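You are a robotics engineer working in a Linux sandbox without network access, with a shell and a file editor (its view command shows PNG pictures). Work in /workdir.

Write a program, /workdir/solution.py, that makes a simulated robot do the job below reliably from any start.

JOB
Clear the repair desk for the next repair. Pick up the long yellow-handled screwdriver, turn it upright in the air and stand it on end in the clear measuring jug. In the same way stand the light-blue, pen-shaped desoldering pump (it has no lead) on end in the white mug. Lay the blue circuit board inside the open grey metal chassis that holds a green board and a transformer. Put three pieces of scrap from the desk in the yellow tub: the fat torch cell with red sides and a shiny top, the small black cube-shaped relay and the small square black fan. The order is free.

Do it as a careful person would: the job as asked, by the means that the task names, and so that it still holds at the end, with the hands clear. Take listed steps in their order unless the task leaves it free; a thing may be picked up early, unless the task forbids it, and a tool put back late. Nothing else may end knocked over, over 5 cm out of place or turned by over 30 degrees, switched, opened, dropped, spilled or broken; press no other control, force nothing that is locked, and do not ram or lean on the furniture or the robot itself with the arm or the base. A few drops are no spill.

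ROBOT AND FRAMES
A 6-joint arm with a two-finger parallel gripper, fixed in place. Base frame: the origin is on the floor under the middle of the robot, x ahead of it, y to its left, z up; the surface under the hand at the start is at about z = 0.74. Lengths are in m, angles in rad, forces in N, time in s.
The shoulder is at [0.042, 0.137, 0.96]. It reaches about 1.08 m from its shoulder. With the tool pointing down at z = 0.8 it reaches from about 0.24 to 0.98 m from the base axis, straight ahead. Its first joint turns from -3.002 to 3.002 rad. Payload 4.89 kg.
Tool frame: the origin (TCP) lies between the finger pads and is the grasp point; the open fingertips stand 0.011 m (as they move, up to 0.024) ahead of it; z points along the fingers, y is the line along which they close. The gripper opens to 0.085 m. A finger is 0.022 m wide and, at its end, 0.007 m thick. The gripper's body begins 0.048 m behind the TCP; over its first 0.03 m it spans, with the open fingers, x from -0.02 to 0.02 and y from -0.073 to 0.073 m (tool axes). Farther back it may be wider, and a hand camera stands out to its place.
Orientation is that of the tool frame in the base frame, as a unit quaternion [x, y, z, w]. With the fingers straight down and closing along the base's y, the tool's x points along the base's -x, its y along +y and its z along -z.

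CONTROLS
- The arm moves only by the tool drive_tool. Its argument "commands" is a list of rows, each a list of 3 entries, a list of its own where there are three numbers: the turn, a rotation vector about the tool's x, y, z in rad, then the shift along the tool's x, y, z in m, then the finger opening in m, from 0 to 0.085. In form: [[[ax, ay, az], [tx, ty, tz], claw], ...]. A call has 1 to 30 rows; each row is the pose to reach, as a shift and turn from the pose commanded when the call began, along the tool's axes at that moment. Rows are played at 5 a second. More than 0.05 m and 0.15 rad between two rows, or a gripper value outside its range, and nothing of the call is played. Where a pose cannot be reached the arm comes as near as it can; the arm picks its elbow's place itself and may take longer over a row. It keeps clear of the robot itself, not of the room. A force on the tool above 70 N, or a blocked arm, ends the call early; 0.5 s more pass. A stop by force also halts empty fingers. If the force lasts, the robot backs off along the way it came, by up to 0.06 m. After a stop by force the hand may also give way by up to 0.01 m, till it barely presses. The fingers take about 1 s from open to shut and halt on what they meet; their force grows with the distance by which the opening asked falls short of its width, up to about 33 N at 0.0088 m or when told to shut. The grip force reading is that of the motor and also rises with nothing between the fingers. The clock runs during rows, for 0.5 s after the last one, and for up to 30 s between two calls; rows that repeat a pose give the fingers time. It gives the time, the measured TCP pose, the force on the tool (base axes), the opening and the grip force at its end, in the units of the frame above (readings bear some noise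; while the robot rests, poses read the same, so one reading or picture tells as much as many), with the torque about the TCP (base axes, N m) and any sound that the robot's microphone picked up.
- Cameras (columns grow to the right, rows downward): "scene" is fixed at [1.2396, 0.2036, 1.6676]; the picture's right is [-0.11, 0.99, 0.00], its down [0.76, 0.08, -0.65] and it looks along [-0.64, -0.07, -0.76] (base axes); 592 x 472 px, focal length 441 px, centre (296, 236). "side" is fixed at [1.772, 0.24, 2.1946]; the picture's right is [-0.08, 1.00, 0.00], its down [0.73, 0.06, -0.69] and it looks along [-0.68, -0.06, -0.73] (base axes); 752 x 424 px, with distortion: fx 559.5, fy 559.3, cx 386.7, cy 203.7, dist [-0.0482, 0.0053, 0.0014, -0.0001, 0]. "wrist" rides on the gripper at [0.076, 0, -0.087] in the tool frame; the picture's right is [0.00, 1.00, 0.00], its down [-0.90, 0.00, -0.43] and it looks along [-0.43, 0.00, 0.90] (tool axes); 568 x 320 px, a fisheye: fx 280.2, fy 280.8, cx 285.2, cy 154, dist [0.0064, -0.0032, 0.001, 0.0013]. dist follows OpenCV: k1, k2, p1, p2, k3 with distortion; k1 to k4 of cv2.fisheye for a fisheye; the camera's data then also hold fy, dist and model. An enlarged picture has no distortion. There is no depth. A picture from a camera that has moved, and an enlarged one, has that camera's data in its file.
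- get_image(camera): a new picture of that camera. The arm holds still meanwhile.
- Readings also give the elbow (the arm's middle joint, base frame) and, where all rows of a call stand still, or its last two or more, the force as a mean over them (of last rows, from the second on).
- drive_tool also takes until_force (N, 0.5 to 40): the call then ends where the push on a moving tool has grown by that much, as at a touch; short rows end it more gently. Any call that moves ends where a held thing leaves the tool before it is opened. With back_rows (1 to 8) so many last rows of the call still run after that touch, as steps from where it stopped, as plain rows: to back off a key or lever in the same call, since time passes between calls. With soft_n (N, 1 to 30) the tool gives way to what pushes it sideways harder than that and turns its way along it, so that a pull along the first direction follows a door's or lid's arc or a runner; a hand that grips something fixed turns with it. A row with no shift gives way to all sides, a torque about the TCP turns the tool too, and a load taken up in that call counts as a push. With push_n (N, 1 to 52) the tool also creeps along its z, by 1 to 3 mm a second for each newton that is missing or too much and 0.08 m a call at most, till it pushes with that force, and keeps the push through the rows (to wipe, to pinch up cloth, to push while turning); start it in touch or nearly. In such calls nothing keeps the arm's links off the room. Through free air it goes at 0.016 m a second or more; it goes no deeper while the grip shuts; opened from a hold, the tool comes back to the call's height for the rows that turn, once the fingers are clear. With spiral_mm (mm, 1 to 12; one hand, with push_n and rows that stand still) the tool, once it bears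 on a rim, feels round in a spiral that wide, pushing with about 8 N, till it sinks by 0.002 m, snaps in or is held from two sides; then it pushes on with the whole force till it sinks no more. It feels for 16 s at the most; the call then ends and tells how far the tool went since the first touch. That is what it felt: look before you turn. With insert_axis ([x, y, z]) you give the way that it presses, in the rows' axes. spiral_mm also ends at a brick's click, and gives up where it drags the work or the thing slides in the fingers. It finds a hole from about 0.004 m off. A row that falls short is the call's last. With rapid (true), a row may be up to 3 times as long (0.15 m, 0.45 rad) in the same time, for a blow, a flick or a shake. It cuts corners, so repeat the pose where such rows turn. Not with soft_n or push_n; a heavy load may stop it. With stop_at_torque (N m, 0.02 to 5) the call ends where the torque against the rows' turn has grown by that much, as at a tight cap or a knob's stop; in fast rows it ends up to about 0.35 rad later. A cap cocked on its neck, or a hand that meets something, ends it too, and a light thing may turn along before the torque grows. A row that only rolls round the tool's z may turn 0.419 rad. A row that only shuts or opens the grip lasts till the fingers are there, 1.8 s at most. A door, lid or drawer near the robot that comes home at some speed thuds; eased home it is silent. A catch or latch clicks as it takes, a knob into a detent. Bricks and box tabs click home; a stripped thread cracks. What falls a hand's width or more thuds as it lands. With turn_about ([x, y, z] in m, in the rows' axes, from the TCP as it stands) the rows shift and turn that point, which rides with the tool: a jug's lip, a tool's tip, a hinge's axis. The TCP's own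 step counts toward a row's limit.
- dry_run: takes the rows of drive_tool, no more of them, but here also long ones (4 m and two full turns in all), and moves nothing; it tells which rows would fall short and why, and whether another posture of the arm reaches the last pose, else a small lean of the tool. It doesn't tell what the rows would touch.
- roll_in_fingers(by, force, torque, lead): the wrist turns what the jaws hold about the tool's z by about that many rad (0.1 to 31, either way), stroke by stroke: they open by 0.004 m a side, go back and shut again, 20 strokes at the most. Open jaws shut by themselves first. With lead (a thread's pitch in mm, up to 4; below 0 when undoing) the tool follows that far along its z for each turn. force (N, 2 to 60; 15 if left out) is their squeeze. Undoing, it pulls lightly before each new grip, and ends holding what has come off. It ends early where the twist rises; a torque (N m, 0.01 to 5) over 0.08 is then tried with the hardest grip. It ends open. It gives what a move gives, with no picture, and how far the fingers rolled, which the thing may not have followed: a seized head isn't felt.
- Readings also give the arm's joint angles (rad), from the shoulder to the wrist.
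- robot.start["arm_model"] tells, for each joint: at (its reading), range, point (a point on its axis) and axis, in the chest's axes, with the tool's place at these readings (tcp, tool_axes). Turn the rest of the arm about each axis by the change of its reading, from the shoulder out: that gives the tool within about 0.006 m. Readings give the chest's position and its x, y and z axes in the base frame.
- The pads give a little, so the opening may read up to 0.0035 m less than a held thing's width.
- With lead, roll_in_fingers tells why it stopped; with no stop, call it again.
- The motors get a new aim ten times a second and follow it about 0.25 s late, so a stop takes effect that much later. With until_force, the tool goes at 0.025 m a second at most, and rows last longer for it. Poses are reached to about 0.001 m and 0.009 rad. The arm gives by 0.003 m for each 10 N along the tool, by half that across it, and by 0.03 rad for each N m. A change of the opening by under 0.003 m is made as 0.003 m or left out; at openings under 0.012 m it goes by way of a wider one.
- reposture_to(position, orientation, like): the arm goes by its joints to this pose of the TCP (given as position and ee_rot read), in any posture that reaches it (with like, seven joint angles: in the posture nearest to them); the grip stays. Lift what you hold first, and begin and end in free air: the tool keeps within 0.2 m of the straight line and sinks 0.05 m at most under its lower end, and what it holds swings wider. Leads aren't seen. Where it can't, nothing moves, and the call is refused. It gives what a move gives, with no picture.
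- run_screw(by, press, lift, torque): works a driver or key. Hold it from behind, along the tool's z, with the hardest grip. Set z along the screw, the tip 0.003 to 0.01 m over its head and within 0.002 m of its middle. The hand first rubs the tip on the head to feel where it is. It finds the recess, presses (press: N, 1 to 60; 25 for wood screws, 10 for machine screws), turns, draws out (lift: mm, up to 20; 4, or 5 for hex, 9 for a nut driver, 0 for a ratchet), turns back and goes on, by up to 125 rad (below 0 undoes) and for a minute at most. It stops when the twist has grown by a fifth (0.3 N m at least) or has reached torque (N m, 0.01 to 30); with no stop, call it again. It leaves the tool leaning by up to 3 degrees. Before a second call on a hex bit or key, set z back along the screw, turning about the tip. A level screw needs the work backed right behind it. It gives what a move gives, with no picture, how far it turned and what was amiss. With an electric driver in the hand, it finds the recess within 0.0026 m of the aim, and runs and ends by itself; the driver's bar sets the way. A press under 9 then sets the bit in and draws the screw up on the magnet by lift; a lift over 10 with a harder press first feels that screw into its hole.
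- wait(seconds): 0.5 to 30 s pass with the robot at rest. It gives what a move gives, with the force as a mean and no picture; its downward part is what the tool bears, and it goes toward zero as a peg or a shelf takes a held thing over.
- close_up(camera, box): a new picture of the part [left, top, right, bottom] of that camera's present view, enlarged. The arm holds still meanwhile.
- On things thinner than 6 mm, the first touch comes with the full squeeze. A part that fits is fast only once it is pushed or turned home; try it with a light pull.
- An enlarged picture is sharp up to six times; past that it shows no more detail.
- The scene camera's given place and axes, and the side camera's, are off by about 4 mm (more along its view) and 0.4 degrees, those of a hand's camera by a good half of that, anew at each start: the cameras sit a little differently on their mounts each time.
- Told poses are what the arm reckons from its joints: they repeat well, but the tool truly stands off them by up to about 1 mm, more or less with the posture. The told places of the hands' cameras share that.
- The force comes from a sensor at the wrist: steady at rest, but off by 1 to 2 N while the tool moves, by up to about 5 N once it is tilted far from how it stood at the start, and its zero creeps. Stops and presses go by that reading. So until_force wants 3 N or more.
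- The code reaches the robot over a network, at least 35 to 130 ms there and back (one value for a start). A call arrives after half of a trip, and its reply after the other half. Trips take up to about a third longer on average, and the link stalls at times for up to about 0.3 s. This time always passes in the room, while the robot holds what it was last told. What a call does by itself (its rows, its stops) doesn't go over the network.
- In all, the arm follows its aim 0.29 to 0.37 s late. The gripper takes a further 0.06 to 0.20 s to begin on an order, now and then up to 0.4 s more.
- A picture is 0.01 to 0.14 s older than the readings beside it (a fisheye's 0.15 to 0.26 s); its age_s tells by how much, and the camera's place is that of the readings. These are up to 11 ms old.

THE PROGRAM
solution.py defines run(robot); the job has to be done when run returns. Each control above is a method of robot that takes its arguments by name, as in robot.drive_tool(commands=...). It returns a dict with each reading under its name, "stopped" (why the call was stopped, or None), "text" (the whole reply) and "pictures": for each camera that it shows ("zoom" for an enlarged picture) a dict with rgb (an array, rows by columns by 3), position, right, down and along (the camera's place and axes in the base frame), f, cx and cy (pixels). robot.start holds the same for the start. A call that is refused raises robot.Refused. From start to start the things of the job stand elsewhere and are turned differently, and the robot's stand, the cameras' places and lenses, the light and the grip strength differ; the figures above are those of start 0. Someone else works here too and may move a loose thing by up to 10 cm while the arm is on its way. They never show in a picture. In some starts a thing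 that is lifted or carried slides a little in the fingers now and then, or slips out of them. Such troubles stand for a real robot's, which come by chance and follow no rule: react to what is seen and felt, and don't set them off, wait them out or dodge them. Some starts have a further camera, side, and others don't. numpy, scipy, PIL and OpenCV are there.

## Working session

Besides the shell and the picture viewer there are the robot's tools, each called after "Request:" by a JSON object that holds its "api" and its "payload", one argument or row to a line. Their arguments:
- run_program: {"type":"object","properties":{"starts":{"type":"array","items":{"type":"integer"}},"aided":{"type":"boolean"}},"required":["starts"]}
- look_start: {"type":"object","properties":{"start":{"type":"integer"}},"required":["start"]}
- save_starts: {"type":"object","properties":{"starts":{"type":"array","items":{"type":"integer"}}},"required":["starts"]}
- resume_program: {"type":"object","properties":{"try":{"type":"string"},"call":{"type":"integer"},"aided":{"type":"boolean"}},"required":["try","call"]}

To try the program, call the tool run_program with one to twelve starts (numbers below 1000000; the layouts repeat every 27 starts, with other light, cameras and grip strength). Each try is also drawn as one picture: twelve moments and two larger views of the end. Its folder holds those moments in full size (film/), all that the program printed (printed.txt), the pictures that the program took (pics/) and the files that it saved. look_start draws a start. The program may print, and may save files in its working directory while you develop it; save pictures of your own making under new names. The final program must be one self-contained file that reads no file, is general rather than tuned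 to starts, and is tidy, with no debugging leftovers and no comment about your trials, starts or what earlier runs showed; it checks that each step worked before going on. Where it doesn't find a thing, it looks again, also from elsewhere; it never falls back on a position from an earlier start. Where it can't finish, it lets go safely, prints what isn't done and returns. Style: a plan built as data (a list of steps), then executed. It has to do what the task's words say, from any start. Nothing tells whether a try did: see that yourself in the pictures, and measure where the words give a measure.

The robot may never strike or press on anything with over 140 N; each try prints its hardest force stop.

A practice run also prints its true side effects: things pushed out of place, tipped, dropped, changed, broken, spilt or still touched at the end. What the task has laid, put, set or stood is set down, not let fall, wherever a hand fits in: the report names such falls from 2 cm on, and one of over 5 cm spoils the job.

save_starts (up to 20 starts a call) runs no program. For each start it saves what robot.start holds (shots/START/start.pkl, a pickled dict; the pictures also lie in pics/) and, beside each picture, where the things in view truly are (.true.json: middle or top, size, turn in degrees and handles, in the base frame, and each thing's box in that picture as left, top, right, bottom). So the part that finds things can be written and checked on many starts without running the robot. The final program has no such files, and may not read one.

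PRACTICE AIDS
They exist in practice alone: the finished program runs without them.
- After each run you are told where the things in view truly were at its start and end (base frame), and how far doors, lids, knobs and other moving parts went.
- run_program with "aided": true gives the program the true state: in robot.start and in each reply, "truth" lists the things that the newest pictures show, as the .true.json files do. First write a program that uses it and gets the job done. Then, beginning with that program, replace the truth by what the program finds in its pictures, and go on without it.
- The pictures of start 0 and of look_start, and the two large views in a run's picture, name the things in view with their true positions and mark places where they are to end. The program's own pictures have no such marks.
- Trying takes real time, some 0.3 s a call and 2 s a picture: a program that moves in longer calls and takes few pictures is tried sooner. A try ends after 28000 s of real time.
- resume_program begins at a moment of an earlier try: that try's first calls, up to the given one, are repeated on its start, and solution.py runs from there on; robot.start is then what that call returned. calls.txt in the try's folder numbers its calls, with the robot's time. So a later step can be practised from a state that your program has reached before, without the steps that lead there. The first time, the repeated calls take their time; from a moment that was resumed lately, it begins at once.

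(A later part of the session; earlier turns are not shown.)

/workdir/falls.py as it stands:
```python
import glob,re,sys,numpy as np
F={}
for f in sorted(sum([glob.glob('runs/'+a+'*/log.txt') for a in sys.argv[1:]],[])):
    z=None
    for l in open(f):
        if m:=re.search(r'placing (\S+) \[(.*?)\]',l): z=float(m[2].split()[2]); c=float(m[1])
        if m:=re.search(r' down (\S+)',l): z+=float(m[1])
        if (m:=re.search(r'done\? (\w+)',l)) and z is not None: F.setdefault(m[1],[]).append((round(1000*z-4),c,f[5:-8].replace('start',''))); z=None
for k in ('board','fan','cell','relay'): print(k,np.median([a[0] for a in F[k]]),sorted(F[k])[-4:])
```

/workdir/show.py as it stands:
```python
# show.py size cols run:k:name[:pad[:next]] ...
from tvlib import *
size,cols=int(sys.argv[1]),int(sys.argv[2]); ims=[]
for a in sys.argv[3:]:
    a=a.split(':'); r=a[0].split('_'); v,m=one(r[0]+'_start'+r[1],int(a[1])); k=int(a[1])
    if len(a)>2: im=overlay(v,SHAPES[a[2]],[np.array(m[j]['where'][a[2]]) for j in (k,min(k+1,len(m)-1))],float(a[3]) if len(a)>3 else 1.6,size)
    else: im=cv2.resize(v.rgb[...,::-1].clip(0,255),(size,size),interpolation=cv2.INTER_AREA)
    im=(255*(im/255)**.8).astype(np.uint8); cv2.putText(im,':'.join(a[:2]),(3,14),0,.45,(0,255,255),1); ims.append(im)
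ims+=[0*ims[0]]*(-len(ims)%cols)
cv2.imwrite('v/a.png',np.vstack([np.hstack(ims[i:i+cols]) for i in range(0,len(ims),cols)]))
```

Request:
{"api": "run_program", "payload": {
  "starts": [1055,1056,1057,1058,1059,1060,1072,1073,1078,1081]
}}

```text
start 1055: the program ran to its end; ended at 387 s after 175 calls; force stops 0; side effects: none; picture: runs/037_start1055/film.png
truly, at the start (base frame, m): red torch cell middle [0.197, 0.628, 0.771], turned -21.0 degrees; flat cell tub middle [0.695, 0.244, 0.78], turned -145.0 degrees; blunt flat screwdriver middle [0.254, 0.339, 0.75], turned -135.0 degrees; jug top [0.638, 0.452, 0.744], turned -45.0 degrees; desoldering pump middle [0.123, 0.512, 0.75], turned -135.0 degrees; circuit board middle [0.88, 0.208, 0.747], turned 137.0 degrees; open receiver chassis middle [0.499, 0.112, 0.772], turned 44.0 degrees; relay middle [0.72, 0.543, 0.752], turned 51.0 degrees; salvaged fan middle [0.821, 0.418, 0.75], turned -58.0 degrees; yellow penlight cell middle [0.291, 0.552, 0.759], turned -107.0 degrees; relay middle [0.283, 0.665, 0.752], turned -25.0 degrees; open-backed remote middle [0.339, 0.537, 0.751], turned -107.0 degrees; blue torch cell middle [0.212, 0.806, 0.771], turned -45.0 degrees; repair desk right drawer middle [0.174, 0.528, 0.634], slid to 0.0 (shut 0.0, open 0.39); open-backed remote power button middle [0.406, 0.517, 0.764], slid to -0.0 (shut 0.0, open 0.003); medium capacitor middle [0.357, 0.704, 0.76], turned -45.0 degrees
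truly, at the end (base frame, m): red torch cell middle [0.664, 0.222, 0.775], turned -166.0 degrees; flat cell tub middle [0.695, 0.244, 0.78], turned -145.0 degrees; blunt flat screwdriver middle [0.632, 0.448, 0.83], turned 55.0 degrees; jug top [0.639, 0.453, 0.744], turned -45.0 degrees; desoldering pump middle [0.378, 0.287, 0.824], turned -76.0 degrees; circuit board middle [0.574, 0.118, 0.752], turned -53.0 degrees; open receiver chassis middle [0.499, 0.112, 0.772], turned 45.0 degrees; relay middle [0.701, 0.259, 0.776], turned 117.0 degrees; salvaged fan middle [0.696, 0.257, 0.754], turned -54.0 degrees
truly, parts that move: repair desk right drawer slides from 0 (shut) to 390 (open) mm: 0 at the start, 0 to 0 on the way, 0 at the end; open-backed remote power button slides from 0 (shut) to 3 (open) mm: -0 at the start, -0 to -0 on the way, -0 at the end; capacitor tester test button slides from 0 (shut) to 3 (open) mm: -0 at the start, -0 to -0 on the way, -0 at the end; yellow clamp lamp top switch turns from 0 (shut) to 44 (open) degrees: -0 at the start, -0 to -0 on the way, -0 at the end; second salvaged fan rotor turns from 0 (shut) to 360 (open) degrees: -0 at the start, -0 to 0.8 on the way, 0.8 at the end; remote tester power switch turns from 0 (shut) to 44 (open) degrees: -0 at the start, -0 to -0 on the way, -0 at the end; capacitor discharger discharge button slides from 0 (shut) to 3 (open) mm: -0 at the start, -0 to -0 on the way, -0 at the end

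start 1056: the program ran to its end; ended at 423 s after 190 calls; force stops 0; side effects: none; picture: runs/037_start1056/film.png
truly, at the start (base frame, m): red torch cell middle [0.417, 0.554, 0.771], turned -160.0 degrees; flat cell tub middle [0.6, -0.01, 0.78], turned -90.0 degrees; blunt flat screwdriver middle [0.329, 0.47, 0.75], turned 72.0 degrees; jug top [0.671, 0.168, 0.744], turned -90.0 degrees; desoldering pump middle [0.219, 0.613, 0.75], turned 66.0 degrees; circuit board middle [0.86, -0.01, 0.747], turned 96.0 degrees; open receiver chassis middle [0.37, 0.033, 0.772], turned -14.0 degrees; relay middle [0.688, -0.103, 0.752], turned -123.0 degrees; salvaged fan middle [0.832, 0.187, 0.75], turned 22.0 degrees; yellow penlight cell middle [0.496, 0.484, 0.759], turned -152.0 degrees; open-backed remote power button middle [0.553, 0.378, 0.764], slid to -0.0 (shut 0.0, open 0.003); open-backed remote middle [0.52, 0.44, 0.751], turned -152.0 degrees; reservoir capacitor middle [0.65, 0.435, 0.765], turned -90.0 degrees; pliers middle [0.457, 0.274, 0.748], turned -90.0 degrees; relay middle [0.57, 0.57, 0.752], turned -70.0 degrees; large capacitor middle [0.66, 0.49, 0.762], turned -90.0 degrees
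truly, at the end (base frame, m): red torch cell middle [0.579, -0.022, 0.795], turned -142.0 degrees; flat cell tub middle [0.6, -0.01, 0.78], turned -90.0 degrees; blunt flat screwdriver middle [0.693, 0.204, 0.845], turned -124.0 degrees; jug top [0.671, 0.168, 0.744], turned -90.0 degrees; desoldering pump middle [0.247, 0.275, 0.837], turned 97.0 degrees; test mug top [0.243, 0.3, 0.747], turned -77.0 degrees; circuit board middle [0.432, -0.03, 0.752], turned 82.0 degrees; open receiver chassis middle [0.37, 0.033, 0.772], turned -14.0 degrees; relay middle [0.58, 0.031, 0.755], turned 10.0 degrees; salvaged fan middle [0.604, -0.018, 0.754], turned -90.0 degrees
truly, parts that move: open-backed remote power button slides from 0 (shut) to 3 (open) mm: -0 at the start, -0 to -0 on the way, -0 at the end; capacitor tester test button slides from 0 (shut) to 3 (open) mm: -0 at the start, -0 to -0 on the way, -0 at the end; yellow clamp lamp top switch turns from 0 (shut) to 44 (open) degrees: -0 at the start, -0 to -0 on the way, -0 at the end; second salvaged fan rotor turns from 0 (shut) to 360 (open) degrees: 0 at the start, 0 to 0 on the way, 0 at the end; remote tester power switch turns from 0 (shut) to 44 (open) degrees: -0 at the start, -0 to -0 on the way, -0 at the end; capacitor discharger discharge button slides from 0 (shut) to 3 (open) mm: -0 at the start, -0 to -0 on the way, -0 at the end; repair desk right drawer slides from 0 (shut) to 390 (open) mm: 0 at the start, 0 to 0 on the way, 0 at the end

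start 1057: the program ran to its end; ended at 489 s after 226 calls; force stops 0; side effects: none; picture: runs/037_start1057/film.png
truly, at the start (base frame, m): red torch cell middle [0.328, 0.105, 0.771], turned 104.0 degrees; flat cell tub middle [0.778, -0.35, 0.78], turned 83.0 degrees; blunt flat screwdriver middle [0.419, 0.06, 0.75], turned 180.0 degrees; jug top [0.771, -0.132, 0.744], turned -90.0 degrees; desoldering pump middle [0.406, 0.239, 0.75], turned 158.0 degrees; circuit board middle [0.912, -0.107, 0.747], turned -173.0 degrees; open receiver chassis middle [0.43, -0.285, 0.772], turned -95.0 degrees; relay middle [0.962, 0.004, 0.752], turned 177.0 degrees; salvaged fan middle [0.974, -0.273, 0.75], turned 26.0 degrees; yellow penlight cell middle [0.596, 0.185, 0.759], turned -152.0 degrees; open-backed remote middle [0.62, 0.14, 0.751], turned -152.0 degrees; relay middle [0.67, 0.27, 0.752], turned -70.0 degrees; open-backed remote power button middle [0.653, 0.078, 0.764], slid to -0.0 (shut 0.0, open 0.003); test mug middle [0.421, -0.036, 0.787], turned -105.0 degrees; pliers middle [0.557, -0.026, 0.748], turned -90.0 degrees; medium capacitor middle [0.75, 0.245, 0.76], turned -90.0 degrees
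truly, at the end (base frame, m): red torch cell middle [0.764, -0.333, 0.795], turned -121.0 degrees; flat cell tub middle [0.778, -0.35, 0.78], turned 83.0 degrees; blunt flat screwdriver middle [0.812, -0.124, 0.845], turned -163.0 degrees; jug top [0.771, -0.132, 0.744], turned -90.0 degrees; desoldering pump middle [0.405, -0.034, 0.837], turned 37.0 degrees; test mug top [0.426, -0.019, 0.747], turned -105.0 degrees; circuit board middle [0.378, -0.34, 0.752], turned -9.0 degrees; open receiver chassis middle [0.43, -0.285, 0.772], turned -95.0 degrees; relay middle [0.812, -0.337, 0.759], turned 85.0 degrees; salvaged fan middle [0.77, -0.342, 0.754], turned 103.0 degrees
truly, parts that move: open-backed remote power button slides from 0 (shut) to 3 (open) mm: -0 at the start, -0 to -0 on the way, -0 at the end; capacitor tester test button slides from 0 (shut) to 3 (open) mm: -0 at the start, -0 to -0 on the way, -0 at the end; bench power supply power switch turns from 0 (shut) to 44 (open) degrees: -0 at the start, -0 to -0 on the way, -0 at the end; yellow clamp lamp top switch turns from 0 (shut) to 44 (open) degrees: -0 at the start, -0 to -0 on the way, -0 at the end; second salvaged fan rotor turns from 0 (shut) to 360 (open) degrees: 0 at the start, -1 to 0 on the way, -1 at the end; remote tester power switch turns from 0 (shut) to 44 (open) degrees: -0 at the start, -0 to -0 on the way, -0 at the end; capacitor discharger discharge button slides from 0 (shut) to 3 (open) mm: -0 at the start, -0 to -0 on the way, -0 at the end; repair desk right drawer slides from 0 (shut) to 390 (open) mm: 0 at the start, 0 to 0 on the way, 0 at the end

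start 1058: the program ran to its end; ended at 682 s after 243 calls; force stops 0; side effects: none; picture: runs/037_start1058/film.png
truly, at the start (base frame, m): red torch cell middle [0.262, -0.135, 0.771], turned 92.0 degrees; flat cell tub middle [0.662, -0.473, 0.78], turned 84.0 degrees; blunt flat screwdriver middle [0.369, -0.09, 0.75], turned 180.0 degrees; jug top [0.72, -0.282, 0.744], turned -90.0 degrees; desoldering pump middle [0.338, 0.181, 0.75], turned 78.0 degrees; test mug top [0.402, 0.009, 0.747], turned 175.0 degrees; circuit board middle [0.758, -0.633, 0.747], turned -87.0 degrees; open receiver chassis middle [0.327, -0.384, 0.772], turned -78.0 degrees; relay middle [0.821, -0.444, 0.752], turned 16.0 degrees; salvaged fan middle [0.916, -0.498, 0.75], turned 65.0 degrees; yellow clamp lamp top switch middle [0.694, -0.635, 1.153], turned to -0.0 degrees (shut 0.0, open 44.0); ring choke middle [0.472, -0.609, 0.747], turned 94.0 degrees; thick copper wire spool middle [0.523, -0.717, 0.77], turned -41.0 degrees
truly, at the end (base frame, m): red torch cell middle [0.654, -0.513, 0.775], turned 30.0 degrees; flat cell tub middle [0.662, -0.473, 0.78], turned 84.0 degrees; blunt flat screwdriver middle [0.762, -0.283, 0.845], turned 176.0 degrees; jug top [0.72, -0.282, 0.744], turned -90.0 degrees; desoldering pump middle [0.399, 0.034, 0.837], turned -82.0 degrees; circuit board middle [0.289, -0.46, 0.751], turned -71.0 degrees; open receiver chassis middle [0.327, -0.384, 0.772], turned -78.0 degrees; relay middle [0.648, -0.463, 0.776], turned -12.0 degrees; salvaged fan middle [0.662, -0.461, 0.754], turned 83.0 degrees
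truly, parts that move: yellow clamp lamp top switch turns from 0 (shut) to 44 (open) degrees: -0 at the start, -0 to -0 on the way, -0 at the end; capacitor tester test button slides from 0 (shut) to 3 (open) mm: -0 at the start, -0 to -0 on the way, -0 at the end; bench power supply power switch turns from 0 (shut) to 44 (open) degrees: -0 at the start, -0 to -0 on the way, -0 at the end; bench power supply voltage knob turns from -90 (shut) to 90 (open) degrees: -90 at the start, -90 to -90 on the way, -90 at the end; bench multimeter range knob turns from 0 (shut) to 120 (open) degrees: 0 at the start, 0 to 0 on the way, 0 at the end; second salvaged fan rotor turns from 0 (shut) to 360 (open) degrees: 0 at the start, 0 to 0.1 on the way, 0.1 at the end; open-backed remote power button slides from 0 (shut) to 3 (open) mm: -0 at the start, -0 to -0 on the way, -0 at the end; repair desk right drawer slides from 0 (shut) to 390 (open) mm: 0 at the start, 0 to 0 on the way, 0 at the end

start 1059: the program ran to its end; ended at 466 s after 206 calls; force stops 0; side effects: none; picture: runs/037_start1059/film.png
truly, at the start (base frame, m): red torch cell middle [0.395, 0.341, 0.771], turned -45.0 degrees; flat cell tub middle [0.673, -0.286, 0.78], turned 135.0 degrees; blunt flat screwdriver middle [0.492, 0.239, 0.75], turned -86.0 degrees; jug top [0.771, -0.082, 0.744], turned -90.0 degrees; desoldering pump middle [0.3, 0.326, 0.75], turned -98.0 degrees; test mug top [0.38, -0.033, 0.747], turned 103.0 degrees; circuit board middle [0.79, -0.439, 0.747], turned -112.0 degrees; open receiver chassis middle [0.427, -0.243, 0.772], turned -6.0 degrees; relay middle [0.801, -0.325, 0.752], turned -105.0 degrees; salvaged fan middle [1.048, -0.312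, 0.75], turned -92.0 degrees; yellow penlight cell middle [0.596, 0.235, 0.759], turned -152.0 degrees; open-backed remote middle [0.62, 0.19, 0.751], turned -152.0 degrees; open-backed remote power button middle [0.653, 0.128, 0.764], slid to -0.0 (shut 0.0, open 0.003); relay middle [0.67, 0.32, 0.752], turned -70.0 degrees; medium capacitor middle [0.75, 0.295, 0.76], turned -90.0 degrees; reservoir capacitor middle [0.75, 0.185, 0.765], turned -90.0 degrees
truly, at the end (base frame, m): red torch cell middle [0.644, -0.259, 0.775], turned -12.0 degrees; flat cell tub middle [0.673, -0.286, 0.78], turned 135.0 degrees; blunt flat screwdriver middle [0.758, -0.039, 0.845], turned -73.0 degrees; jug top [0.771, -0.082, 0.744], turned -90.0 degrees; desoldering pump middle [0.386, -0.008, 0.837], turned -84.0 degrees; test mug top [0.38, -0.033, 0.747], turned 103.0 degrees; circuit board middle [0.415, -0.264, 0.768], turned -117.0 degrees; open receiver chassis middle [0.427, -0.243, 0.772], turned -6.0 degrees; relay middle [0.686, -0.301, 0.776], turned -81.0 degrees; salvaged fan middle [0.679, -0.295, 0.754], turned 137.0 degrees
truly, parts that move: open-backed remote power button slides from 0 (shut) to 3 (open) mm: -0 at the start, -0 to -0 on the way, -0 at the end; bench power supply power switch turns from 0 (shut) to 44 (open) degrees: -0 at the start, -0 to -0 on the way, -0 at the end; capacitor tester test button slides from 0 (shut) to 3 (open) mm: -0 at the start, -0 to -0 on the way, -0 at the end; yellow clamp lamp top switch turns from 0 (shut) to 44 (open) degrees: -0 at the start, -0 to -0 on the way, -0 at the end; second salvaged fan rotor turns from 0 (shut) to 360 (open) degrees: 0 at the start, -0.5 to 1.9 on the way, 1.9 at the end;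 remote tester power switch turns from 0 (shut) to 44 (open) degrees: -0 at the start, -0 to -0 on the way, -0 at the end; capacitor discharger discharge button slides from 0 (shut) to 3 (open) mm: -0 at the start, -0 to -0 on the way, -0 at the end; repair desk right drawer slides from 0 (shut) to 390 (open) mm: 0 at the start, 0 to 0 on the way, 0 at the end

start 1060: the program ran to its end; ended at 457 s after 207 calls; force stops 0; side effects: none; picture: runs/037_start1060/film.png
truly, at the start (base frame, m): red torch cell middle [0.242, 0.584, 0.771], turned 129.0 degrees; flat cell tub middle [0.585, -0.038, 0.78], turned 70.0 degrees; blunt flat screwdriver middle [0.264, 0.328, 0.75], turned -3.0 degrees; jug top [0.671, 0.168, 0.744], turned -90.0 degrees; desoldering pump middle [0.33, 0.585, 0.75], turned -71.0 degrees; circuit board middle [0.728, -0.111, 0.747], turned 72.0 degrees; open receiver chassis middle [0.36, 0.015, 0.772], turned -82.0 degrees; relay middle [0.752, -0.003, 0.752], turned -93.0 degrees; salvaged fan middle [0.842, -0.015, 0.75], turned 109.0 degrees; measuring jug middle [0.671, 0.154, 0.812], turned -90.0 degrees; yellow clamp lamp top switch middle [0.644, -0.185, 1.153], turned to -0.0 degrees (shut 0.0, open 44.0); remote tester power switch middle [0.596, 0.26, 0.771], turned to -0.0 degrees (shut 0.0, open 44.0); stubby screwdriver middle [0.54, 0.25, 0.756], turned -80.0 degrees; remote tester middle [0.645, 0.275, 0.777], turned -115.0 degrees; pliers middle [0.457, 0.274, 0.748], turned -90.0 degrees; test mug middle [0.32, 0.232, 0.787], turned -90.0 degrees
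truly, at the end (base frame, m): red torch cell middle [0.604, -0.003, 0.775], turned -137.0 degrees; flat cell tub middle [0.585, -0.038, 0.78], turned 70.0 degrees; blunt flat screwdriver middle [0.713, 0.165, 0.845], turned 177.0 degrees; jug top [0.671, 0.168, 0.744], turned -90.0 degrees; desoldering pump middle [0.331, 0.274, 0.837], turned -123.0 degrees; test mug top [0.32, 0.25, 0.747], turned -90.0 degrees; circuit board middle [0.375, 0.082, 0.768], turned 64.0 degrees; open receiver chassis middle [0.36, 0.015, 0.772], turned -82.0 degrees; relay middle [0.569, -0.052, 0.776], turned -150.0 degrees; salvaged fan middle [0.574, -0.044, 0.754], turned -19.0 degrees; yellow clamp lamp top switch middle [0.644, -0.185, 1.153], turned to -0.0 degrees (shut 0.0, open 44.0)
truly, parts that move: yellow clamp lamp top switch turns from 0 (shut) to 44 (open) degrees: -0 at the start, -0 to -0 on the way, -0 at the end; remote tester power switch turns from 0 (shut) to 44 (open) degrees: -0 at the start, -0 to -0 on the way, -0 at the end; capacitor tester test button slides from 0 (shut) to 3 (open) mm: -0 at the start, -0 to -0 on the way, -0 at the end; second salvaged fan rotor turns from 0 (shut) to 360 (open) degrees: 0 at the start, -5.2 to 0 on the way, -5.2 at the end; repair desk right drawer slides from 0 (shut) to 390 (open) mm: 0 at the start, 0 to 0 on the way, 0 at the end; open-backed remote power button slides from 0 (shut) to 3 (open) mm: -0 at the start, -0 to -0 on the way, -0 at the end; capacitor discharger discharge button slides from 0 (shut) to 3 (open) mm: -0 at the start, -0 to -0 on the way, -0 at the end

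start 1072: the program ran to its end; ended at 446 s after 208 calls; force stops 0; side effects: none; picture: runs/037_start1072/film.png
truly, at the start (base frame, m): red torch cell middle [0.392, 0.058, 0.771], turned 72.0 degrees; flat cell tub middle [0.75, -0.36, 0.78], turned -90.0 degrees; blunt flat screwdriver middle [0.469, 0.01, 0.75], turned 180.0 degrees; jug top [0.858, -0.214, 0.744], turned 177.0 degrees; desoldering pump middle [0.505, 0.163, 0.75], turned 161.0 degrees; test mug top [0.507, -0.109, 0.747], turned 80.0 degrees; circuit board middle [0.869, -0.389, 0.747], turned -148.0 degrees; open receiver chassis middle [0.435, -0.324, 0.772], turned 97.0 degrees; relay middle [0.944, -0.092, 0.752], turned -9.0 degrees; salvaged fan middle [1.036, -0.327, 0.75], turned -9.0 degrees; test mug middle [0.51, -0.091, 0.787], turned 80.0 degrees; pliers middle [0.607, -0.076, 0.748], turned -90.0 degrees; stubby screwdriver middle [0.69, -0.1, 0.756], turned -80.0 degrees; remote tester power switch middle [0.746, -0.09, 0.771], turned to -0.0 degrees (shut 0.0, open 44.0); remote tester middle [0.795, -0.075, 0.777], turned -115.0 degrees; measuring jug middle [0.843, -0.213, 0.812], turned 177.0 degrees
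truly, at the end (base frame, m): red torch cell middle [0.75, -0.4, 0.775], turned -15.0 degrees; flat cell tub middle [0.75, -0.36, 0.78], turned -90.0 degrees; blunt flat screwdriver middle [0.897, -0.241, 0.845], turned 122.0 degrees; jug top [0.861, -0.216, 0.744], turned 177.0 degrees; desoldering pump middle [0.516, -0.133, 0.837], turned 121.0 degrees; test mug top [0.507, -0.109, 0.747], turned 80.0 degrees; circuit board middle [0.477, -0.259, 0.751], turned -4.0 degrees; open receiver chassis middle [0.435, -0.324, 0.772], turned 97.0 degrees; relay middle [0.757, -0.352, 0.776], turned -147.0 degrees; salvaged fan middle [0.766, -0.351, 0.754], turned 0.0 degrees
truly, parts that move: remote tester power switch turns from 0 (shut) to 44 (open) degrees: -0 at the start, -0 to -0 on the way, -0 at the end; yellow clamp lamp top switch turns from 0 (shut) to 44 (open) degrees: -0 at the start, -0 to -0 on the way, -0 at the end; capacitor tester test button slides from 0 (shut) to 3 (open) mm: -0 at the start, -0 to -0 on the way, -0 at the end; second salvaged fan rotor turns from 0 (shut) to 360 (open) degrees: -0 at the start, -1.5 to -0 on the way, -1.5 at the end; open-backed remote power button slides from 0 (shut) to 3 (open) mm: -0 at the start, -0 to -0 on the way, -0 at the end; repair desk right drawer slides from 0 (shut) to 390 (open) mm: 0 at the start, 0 to 0 on the way, 0 at the end; capacitor discharger discharge button slides from 0 (shut) to 3 (open) mm: -0 at the start, -0 to -0 on the way, -0 at the end

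start 1073: the program ran to its end; ended at 391 s after 181 calls; force stops 0; side effects: none; picture: runs/037_start1073/film.png
truly, at the start (base frame, m): red torch cell middle [0.132, 0.655, 0.771], turned -17.0 degrees; flat cell tub middle [0.653, 0.288, 0.78], turned 41.0 degrees; blunt flat screwdriver middle [0.161, 0.487, 0.75], turned 144.0 degrees; jug top [0.603, 0.487, 0.744], turned -45.0 degrees; desoldering pump middle [0.038, 0.38, 0.75], turned 132.0 degrees; test mug top [0.248, 0.282, 0.747], turned -21.0 degrees; circuit board middle [0.824, 0.31, 0.747], turned -146.0 degrees; open receiver chassis middle [0.453, 0.124, 0.772], turned -153.0 degrees; relay middle [0.701, 0.721, 0.752], turned -83.0 degrees; salvaged fan middle [0.692, 0.6, 0.75], turned -31.0 degrees; yellow clamp lamp top switch middle [0.834, 0.219, 1.153], turned to -0.0 degrees (shut 0.0, open 44.0); measuring jug middle [0.613, 0.477, 0.812], turned -45.0 degrees; test mug middle [0.265, 0.276, 0.787], turned -21.0 degrees; stubby screwdriver middle [0.453, 0.453, 0.756], turned -35.0 degrees; pliers middle [0.377, 0.411, 0.748], turned -45.0 degrees; remote tester power switch middle [0.484, 0.499, 0.771], turned to -0.0 degrees (shut 0.0, open 44.0)
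truly, at the end (base frame, m): red torch cell middle [0.651, 0.298, 0.795], turned -59.0 degrees; flat cell tub middle [0.653, 0.288, 0.78], turned 41.0 degrees; blunt flat screwdriver middle [0.633, 0.517, 0.845], turned -141.0 degrees; jug top [0.603, 0.487, 0.744], turned -45.0 degrees; desoldering pump middle [0.237, 0.259, 0.837], turned 65.0 degrees; test mug top [0.248, 0.282, 0.747], turned -21.0 degrees; circuit board middle [0.373, 0.135, 0.751], turned -161.0 degrees; open receiver chassis middle [0.453, 0.124, 0.772], turned -153.0 degrees; relay middle [0.627, 0.253, 0.769], turned 40.0 degrees; salvaged fan middle [0.654, 0.284, 0.754], turned 44.0 degrees; yellow clamp lamp top switch middle [0.834, 0.219, 1.153], turned to -0.0 degrees (shut 0.0, open 44.0)
truly, parts that move: yellow clamp lamp top switch turns from 0 (shut) to 44 (open) degrees: -0 at the start, -0 to -0 on the way, -0 at the end; remote tester power switch turns from 0 (shut) to 44 (open) degrees: -0 at the start, -0 to -0 on the way, -0 at the end; capacitor tester test button slides from 0 (shut) to 3 (open) mm: -0 at the start, -0 to -0 on the way, -0 at the end; second salvaged fan rotor turns from 0 (shut) to 360 (open) degrees: 0 at the start, -0.7 to 0 on the way, -0.7 at the end; open-backed remote power button slides from 0 (shut) to 3 (open) mm: -0 at the start, -0 to -0 on the way, -0 at the end; capacitor discharger discharge button slides from 0 (shut) to 3 (open) mm: -0 at the start, -0 to -0 on the way, -0 at the end; repair desk right drawer slides from 0 (shut) to 390 (open) mm: 0 at the start, 0 to 0 on the way, 0 at the end

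start 1078: the program ran to its end; ended at 527 s after 222 calls; force stops 0; side effects: none; picture: runs/037_start1078/film.png
truly, at the start (base frame, m): red torch cell middle [0.188, 0.434, 0.771], turned 115.0 degrees; flat cell tub middle [0.892, 0.25, 0.78], turned 137.0 degrees; blunt flat screwdriver middle [0.254, 0.339, 0.75], turned -135.0 degrees; jug top [0.638, 0.452, 0.744], turned -45.0 degrees; desoldering pump middle [0.053, 0.536, 0.75], turned -137.0 degrees; circuit board middle [0.706, 0.257, 0.747], turned 156.0 degrees; open receiver chassis middle [0.513, 0.089, 0.772], turned -130.0 degrees; relay middle [0.715, 0.633, 0.752], turned 136.0 degrees; salvaged fan middle [0.824, 0.387, 0.75], turned -175.0 degrees; yellow penlight cell middle [0.291, 0.552, 0.759], turned -107.0 degrees; test mug middle [0.389, 0.247, 0.787], turned -31.0 degrees; open-backed remote middle [0.339, 0.537, 0.751], turned -107.0 degrees; pliers middle [0.412, 0.376, 0.748], turned -45.0 degrees; open-backed remote power button middle [0.406, 0.517, 0.764], slid to -0.0 (shut 0.0, open 0.003); relay middle [0.283, 0.665, 0.752], turned -25.0 degrees; stubby screwdriver middle [0.488, 0.417, 0.756], turned -35.0 degrees
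truly, at the end (base frame, m): red torch cell middle [0.869, 0.265, 0.795], turned -124.0 degrees; flat cell tub middle [0.89, 0.25, 0.78], turned 136.0 degrees; blunt flat screwdriver middle [0.657, 0.49, 0.845], turned -111.0 degrees; jug top [0.638, 0.452, 0.744], turned -45.0 degrees; desoldering pump middle [0.385, 0.279, 0.837], turned -114.0 degrees; circuit board middle [0.43, 0.061, 0.752], turned -39.0 degrees; open receiver chassis middle [0.513, 0.089, 0.772], turned -130.0 degrees; relay middle [0.921, 0.227, 0.765], turned 126.0 degrees; salvaged fan middle [0.879, 0.258, 0.754], turned -102.0 degrees
truly, parts that move: open-backed remote power button slides from 0 (shut) to 3 (open) mm: -0 at the start, -0 to -0 on the way, -0 at the end; capacitor tester test button slides from 0 (shut) to 3 (open) mm: -0 at the start, -0 to -0 on the way, -0 at the end; yellow clamp lamp top switch turns from 0 (shut) to 44 (open) degrees: -0 at the start, -0 to -0 on the way, -0 at the end; second salvaged fan rotor turns from 0 (shut) to 360 (open) degrees: -0 at the start, -0.2 to 0.1 on the way, -0.2 at the end; remote tester power switch turns from 0 (shut) to 44 (open) degrees: -0 at the start, -0 to -0 on the way, -0 at the end; repair desk right drawer slides from 0 (shut) to 390 (open) mm: 0 at the start, 0 to 0 on the way, 0 at the end; capacitor discharger discharge button slides from 0 (shut) to 3 (open) mm: -0 at the start, -0 to -0 on the way, -0 at the end; bench power supply power switch turns from 0 (shut) to 44 (open) degrees: -0 at the start, -0 to -0 on the way, -0 at the end

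start 1081: the program ran to its end; ended at 434 s after 179 calls; force stops 0; side effects: none; picture: runs/037_start1081/film.png
truly, at the start (base frame, m): red torch cell middle [0.427, -0.295, 0.771], turned -52.0 degrees; flat cell tub middle [0.291, -0.734, 0.78], turned 152.0 degrees; blunt flat screwdriver middle [0.392, -0.221, 0.75], turned -154.0 degrees; jug top [0.452, -0.638, 0.744], turned -135.0 degrees; desoldering pump middle [0.549, -0.102, 0.75], turned 161.0 degrees; test mug top [0.187, -0.281, 0.747], turned -9.0 degrees; circuit board middle [0.242, -0.918, 0.747], turned -164.0 degrees; open receiver chassis middle [0.124, -0.527, 0.772], turned -127.0 degrees; relay middle [0.399, -0.925, 0.752], turned 158.0 degrees; salvaged fan middle [0.515, -0.741, 0.75], turned -89.0 degrees; pliers middle [0.376, -0.412, 0.748], turned -135.0 degrees; stubby screwdriver middle [0.417, -0.488, 0.756], turned -125.0 degrees; test mug middle [0.204, -0.284, 0.787], turned -9.0 degrees; open-backed remote power button middle [0.517, -0.406, 0.764], slid to -0.0 (shut 0.0, open 0.003); remote tester middle [0.509, -0.544, 0.777], turned -160.0 degrees; measuring jug middle [0.442, -0.648, 0.812], turned -135.0 degrees
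truly, at the end (base frame, m): red torch cell middle [0.267, -0.752, 0.795], turned -115.0 degrees; flat cell tub middle [0.291, -0.734, 0.78], turned 152.0 degrees; blunt flat screwdriver middle [0.473, -0.598, 0.845], turned -123.0 degrees; jug top [0.452, -0.638, 0.744], turned -135.0 degrees; desoldering pump middle [0.17, -0.287, 0.825], turned 33.0 degrees; test mug top [0.187, -0.281, 0.747], turned -9.0 degrees; circuit board middle [0.046, -0.546, 0.751], turned 53.0 degrees; open receiver chassis middle [0.124, -0.527, 0.772], turned -127.0 degrees; relay middle [0.297, -0.733, 0.776], turned 138.0 degrees; salvaged fan middle [0.299, -0.732, 0.754], turned -118.0 degrees
truly, parts that move: open-backed remote power button slides from 0 (shut) to 3 (open) mm: -0 at the start, -0 to -0 on the way, -0 at the end; yellow clamp lamp top switch turns from 0 (shut) to 44 (open) degrees: -0 at the start, -0 to -0 on the way, -0 at the end; capacitor tester test button slides from 0 (shut) to 3 (open) mm: -0 at the start, -0 to -0 on the way, -0 at the end; bench power supply power switch turns from 0 (shut) to 44 (open) degrees: -0 at the start, -0 to -0 on the way, -0 at the end; remote tester power switch turns from 0 (shut) to 44 (open) degrees: -0 at the start, -0 to -0 on the way, -0 at the end; second salvaged fan rotor turns from 0 (shut) to 360 (open) degrees: 0 at the start, -0.1 to 0 on the way, 0 at the end; capacitor discharger discharge button slides from 0 (shut) to 3 (open) mm: -0 at the start, -0 to -0 on the way, -0 at the end
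```

```bash
cd /workdir; python lg.py 037 | cut -c1-130 | head -80; grep -h MEM runs/037*/log.txt; cat runs/037*/printed.txt; python falls.py 037 2>&1 | tail -12
```

```text
== 037_start1055 lean 0.050 bo133 fa180 ce233 re275 sc327 pu382
#71 track mug [1] [.397 7.4] .522
#73 MEM [309020]
== 037_start1056 lean 0.050 bo145 fa193 ce245 re306 sc364 pu418
#19 track board [1] [.206 -1.673] .098
#19 SETBACK 89.7 the board has been moved
#45 track tub [1] [5.7 -.439] .708
#58 grasp [.000 .000 -1.000] .047 .617 None
#58 grasp [.100 .000 -.995] .047 .793 None
#63 placing 2.271 [-.008 .006 .105] [-1.000 -.000 -.000] .012 [-.981 -.003 -.196]
#78 MEM [313924]
== 037_start1057 lean 0.050 bo120 fa233 ce292 re345 sc431 pu482
#28 track fan [1] [12.2 -11.1] .098
#28 SETBACK 144.9 the fan has been moved
#31 grasp [.478 -.070 -.875] .083 2.704 1.682
#31 SLIDE fan 2.822 .113 [-.045 -.005]
#34 slid [-.300 .700 .700]
#63 grasp [.293 -.140 -.946] .035 3.1 .146
#63 SLIDE screwdriver 2.337 2.800 [.005 .090]
#66 slid [.900 .900 .700]
#88 track mug [2] [-1.452 4.5] .307
#90 track mug [2] [-1.839 .116] .352
#92 MEM [298708]
== 037_start1058 lean 0.050 bo422 fa473 ce525 re567 sc619 pu673
#19 track board [1] [-8.7 .273] .095
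#19 SETBACK 94.2 the board has been moved
#22 grasp [-.478 -.070 -.875] .085 6.8 .824
#23 track board [1] [.454 -.981] .280
#23 SETBACK 162.9 the board has been moved
#25 grasp [.478 .070 -.875] .085 7.0 .710
#29 SETBACK 233.1 the arm has no clear way
#31 grasp [-.478 -.070 -.875] .085 7.5 .869
#32 track board [1] [.742 1.612] .311
#32 SETBACK 330.6 the board has been moved
#34 grasp [.478 .070 -.875] .085 7.8 .685
#34 SLIDE board 6.4 4.9 [.009 -.090]
#37 slid [-.100 .500 2.900]
#82 track jug [1] [-.169 6.2] .510
#95 MEM [316136]
== 037_start1059 lean 0.050 bo158 fa251 ce304 re348 sc403 pu460
#17 grasp [.584 .070 -.809] .085 2.395 .939
#17 SLIDE board 1.590 .450 [-.045 -.078]
#20 slid [1.400 2.500 5.5]
#31 SLIDE fan inf .700 [-.036 .082]
#34 slid [-1.100 .100 .400]
#83 MEM [305476]
== 037_start1060 lean 0.050 bo120 fa172 ce227 re271 sc396 pu452
#48 load relay [.514 -2.149 1.044] [.030 -.089 -.022] .664 .531 .022
#53 grasp [.841 .000 -.540] .047 3.4 .241
#53 SLIDE screwdriver 2.455 .629 [.023 .038]
#56 slid [-.700 -.500 .100]
#58 grasp [.000 .000 -1.000] .047 1.125 None
#58 grasp [.100 .000 -.995] .047 1.133 None
#58 grasp [-.100 -.070 -.993] .047 1.828 None
#58 grasp [-.199 -.000 -.980] .047 2.114 None
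#58 grasp [.198 .070 -.978] .047 2.207 1.200
#58 SLIDE screwdriver 1.378 .000 [.038 .025]
#61 slid [-.200 -.500 .300]
#70 stop 389.3 row 17: force [8.4 .700 -.200] [.650 .169 .934] .024
#83 MEM [317796]
== 037_start1072 lean 0.050 bo121 fa208 ce263 re310 sc391 pu440
#26 SLIDE fan inf .870 [-.045 -.004]
#29 slid [.500 .400 .400]
#58 grasp [.293 -.140 -.946] .035 3.9 .150
#58 SLIDE screwdriver 3.1 .001 [-.016 .042]
#61 slid [.800 -.300 .000]
#71 track jug [1] [6.0 -1.086] .556
#83 MEM [302152]
== 037_start1073 lean 0.050 bo117 fa178 ce229 re283 sc333 pu385
#32 load fan [-.620 -.655 6.9] [-.000 .003 -.007] .446 .205 .060
#33 load fan [.606 .122 1.576] [-.023 .003 -.087] .516 .379 .060
#44 done? cell .410 [.009 .013 .023] [-.051 .066 .997]
#54 near jug 1 [[[.600 .486] .455]]
#66 grasp [.000 .000 -1.000] .043 .713 None
#75 MEM [310012]
== 037_start1078 lean 0.050 bo118 fa239 ce296 re375 sc470 pu521
#26 grasp [.247 .000 -.969] .083 .298 None
#26 grasp [-.247 -.000 -.969] .083 .328 None
#26 grasp [.478 -.070 -.875] .083 .824 None
#26 grasp [-.478 .070 -.875] .083 .852 None
89 #73 MEM [309020]
93 #78 MEM [313924]
107 #92 MEM [298708]
244 #95 MEM [316136]
103 #83 MEM [305476]
104 #83 MEM [317796]
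91 #83 MEM [302152]
89 #75 MEM [310012]
134 #88 MEM [318544]
100 #74 MEM [317788]
board 4.0 [(5, 1.117, '037_1057'), (7, 1.234, '037_1081'), (17, 1.867, '037_1059'), (20, 1.697, '037_1060')]
fan 24.0 [(26, 1.556, '037_1072'), (26, 1.667, '037_1081'), (27, 1.721, '037_1056'), (36, 3.0, '037_1078')]
cell 12.5 [(19, 1.635, '037_1078'), (20, 1.582, '037_1056'), (21, 1.442, '037_1073'), (21, 1.629, '037_1057')]
relay 20.0 [(20, 1.8, '037_1073'), (21, 1.172, '037_1059'), (25, 2.019, '037_1055'), (29, 2.447, '037_1078')]
```

View /workdir/runs/037_start1073/film.png

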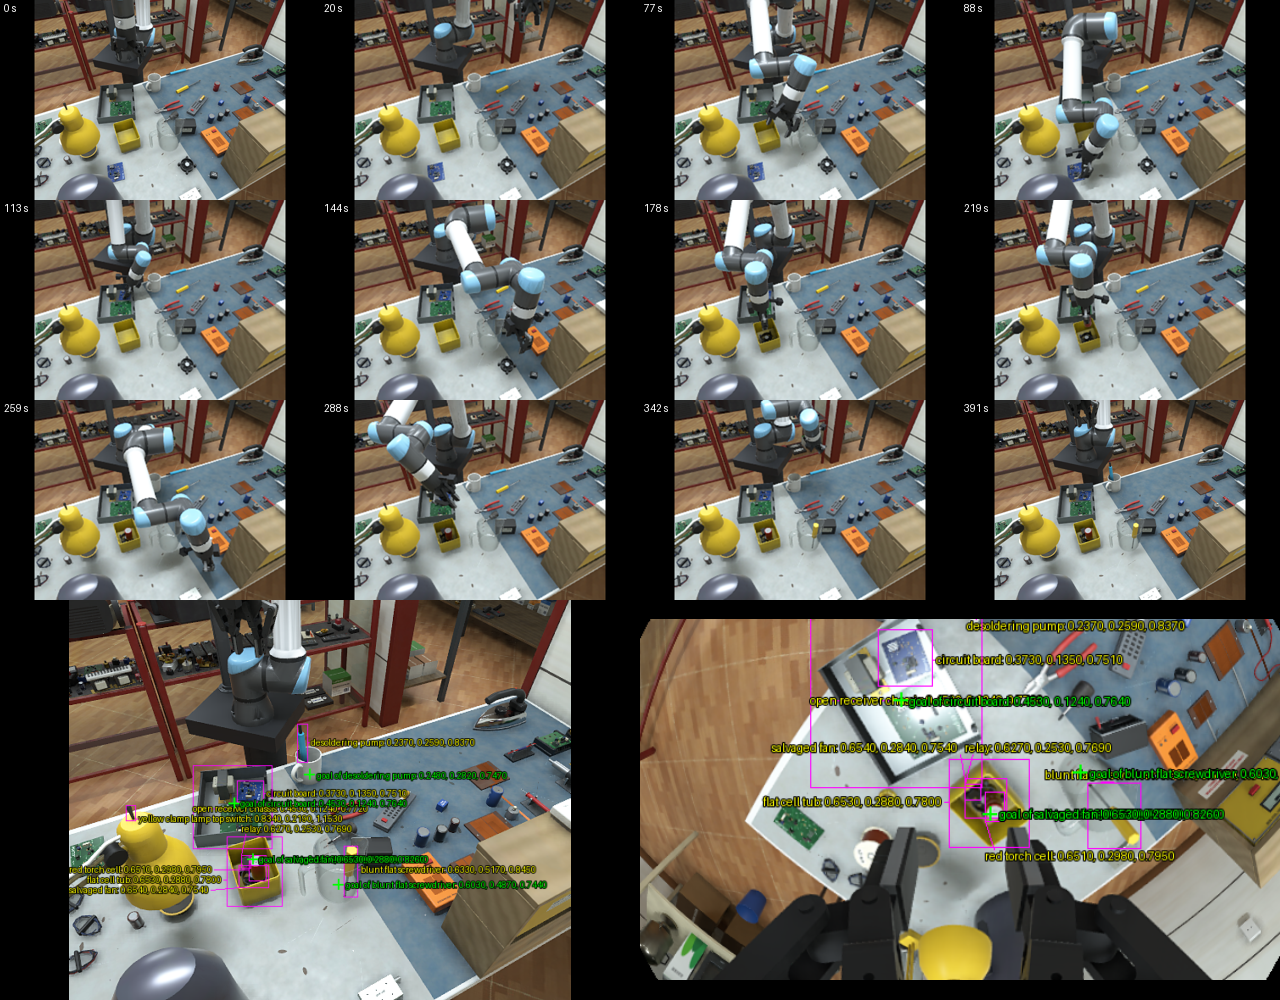

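```bash
cd /workdir && sed -n '15,95p' runs/037_start1058/log.txt | cut -c1-150; python show.py 380 4 037_1058:19 037_1058:22 037_1058:23:board 037_1058:26:board 037_1058:28 037_1058:29 037_1058:32:board 037_1058:35:board
```

```text
36 #15 cand relay [[[0.823 -0.442] 0.543] [[0.585 -0.164] 0.340] [[0.522 0.486] 0.303]]
38 #16 near chassis 1 [[[0.327 -0.383] 0.594]]
38 #17 near board 1 [[[0.758 -0.632] 0.673]]
42 #17   grasp [0.479 0.000 -0.878] 0.082 0.499 1.101
44 #18 track board [1] [-0.271 -1.255] 0.633
44 #19 track board [1] [-8.7 0.273] 0.095
44 #19 track board  [0] [0] 1
44 #19 SETBACK 94.2 the board has been moved
55 #20 near chassis 1 [[[0.326 -0.385] 0.601]]
56 #21 near board 1 [[[0.677 -0.630] 0.608]]
56 #22 near board 1 [[[0.678 -0.630] 0.624]]
59 #22   grasp [-0.478 -0.070 -0.875] 0.085 6.8 0.824
86 #23 track board [1] [0.454 -0.981] 0.280
86 #23 track board  [0] [0] 1
86 #23 SETBACK 162.9 the board has been moved
87 #24 near chassis 1 [[[0.327 -0.384] 0.600]]
87 #25 near board 1 [[[0.681 -0.630] 0.604]]
90 #25   grasp [0.478 0.070 -0.875] 0.085 7.0 0.710
125 #26 track board [1] [-3.3 -1.662] 0.549
126 #27 track board [1] [0.572 0.418] 0.552
126 #28 track board [1] [1.367 0.513] 0.544
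126 #28 shut board 0.069 [0.200 -1.400 -0.300]
126 #29 load board [0.103 0.412 -1.474] [-0.015 -0.026 0.011] 0.564 0.439 0.069
129 #29 placing 0.813 [0.065 -0.046 0.007] [-0.048 -0.047 0.998] 0.004 [0.461 0.014 -0.887]
148 #29 SETBACK 233.1 the arm has no clear way
160 #30 near chassis 1 [[[0.328 -0.385] 0.639]]
160 #31 near board 1 [[[0.678 -0.632] 0.576]]
164 #31   grasp [-0.478 -0.070 -0.875] 0.085 7.5 0.869
191 #32 track board [1] [0.742 1.612] 0.311
191 #32 track board  [0] [0] 1
191 #32 SETBACK 330.6 the board has been moved
192 #33 near chassis 1 [[[0.327 -0.384] 0.601]]
192 #34 near board 1 [[[0.679 -0.631] 0.604]]
196 #34   grasp [0.478 0.070 -0.875] 0.085 7.8 0.685
199 #34 SLIDE board 6.4 4.9 [0.009 -0.090]
199 #35 track board [1] [-1.358 -0.155] 0.630
199 #36 track board [1] [-0.207 -0.229] 0.607
199 #36 stop 362.4 stopped in row 7: the force on the tool changed by as much as was aske [0.000 -2.600 -1.800] [0.663 -0.645 0.780] 0.013
199 #37 track board [1] [1.468 0.502] 0.643
199 #37 slid [-0.100 0.500 2.900]
200 #38 near board 1 [[[0.675 -0.726] 0.654]]
200 #39 near board 1 [[[0.676 -0.725] 0.633]]
204 #39   grasp [0.247 -0.070 -0.967] 0.085 1.030 1.056
205 #40 track board [1] [-0.616 0.156] 0.578
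205 #41 track board [1] [-0.187 0.449] 0.640
205 #42 track board [1] [-0.139 -0.033] 0.625
205 #42 shut board 0.069 [0.100 -1.100 -0.100]
206 #43 load board [0.842 0.047 -0.922] [-0.014 0.014 0.006] 0.581 0.543 0.069
209 #43 placing 0.941 [0.064 -0.051 0.006] [0.027 -0.036 0.999] 0.008 [0.212 -0.040 -0.977]
210 #44 load board [0.682 0.810 -1.268] [-0.005 0.005 0.003] 0.651 0.610 0.069
210 #44 track chassis [1] [-1.254 -1.976] 0.594
210 #44 stop 417.4 stopped in row 23: the force on the tool changed by as much as was ask [-0.300 -0.300 -0.500] [0.285 -0.462 0.771] 0.069
210 #44 down -0.000 [-0.300 -0.300 -0.500]
210 #45 track chassis unseen [0] [0] 1
211 #46 done? board 0.661 [0.066 -0.050 0.007] [0.027 -0.028 0.999]
211 #46 DONE board 422.0
211 #47 near tub 1 [[[0.664 -0.474] 0.729]]
212 #48 near fan 1 [[[0.916 -0.499] 0.664]]
214 #48   grasp [-0.365 -0.070 -0.928] 0.083 0.741 1.416
214 #49 track fan [1] [-0.512 0.967] 0.590
214 #50 track fan [1] [-0.230 -0.139] 0.564
215 #51 track fan [1] [-0.486 0.326] 0.539
215 #51 shut fan 0.060 [0.000 -0.400 0.200]
215 #52 load fan [-0.966 -0.479 1.505] [0.009 -0.007 0.001] 0.545 0.518 0.060
217 #52 placing 1.290 [0.008 0.004 0.029] [0.095 0.314 0.945] 0.004 [-0.057 0.024 -0.998]
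218 #53 load fan [-0.499 -0.087 0.676] [0.008 -0.005 0.015] 0.523 0.513 0.060
219 #53 track tub [1] [-0.374 0.835] 0.846
219 #53 down -0.004 [0.000 -0.200 -0.300]
219 #54 track tub [1] [0.079 -1.754] 0.670
219 #55 done? fan 0.637 [0.013 -0.000 0.002] [-0.018 -0.115 0.993]
219 #55 DONE fan 473.6
220 #56 near tub 1 [[[0.661 -0.470] 0.645]]
220 #57 near cell 1 [[[0.262 -0.135] 0.598]]
224 #57   grasp [0.366 0.000 -0.931] 0.057 0.225 1.327
225 #58 track cell [1] [0.205 -0.526] 0.669
225 #59 track cell [1] [-1.130 0.115] 0.556
225 #60 track cell [1] [0.073 -0.447] 0.498
225 #60 shut cell 0.034 [0.000 -0.100 0.100]
225 #61 load cell [-0.492 0.105 0.274] [-0.009 -0.044 -0.010] 0.457 0.450 0.034
228 #61 placing 1.305 [-0.039 0.004 0.016] [0.151 -0.083 0.985] 0.006 [0.208 0.047 -0.977]
228 #62 load cell [-0.350 0.114 0.489] [-0.001 0.001 0.000] 0.594 0.600 0.034
```

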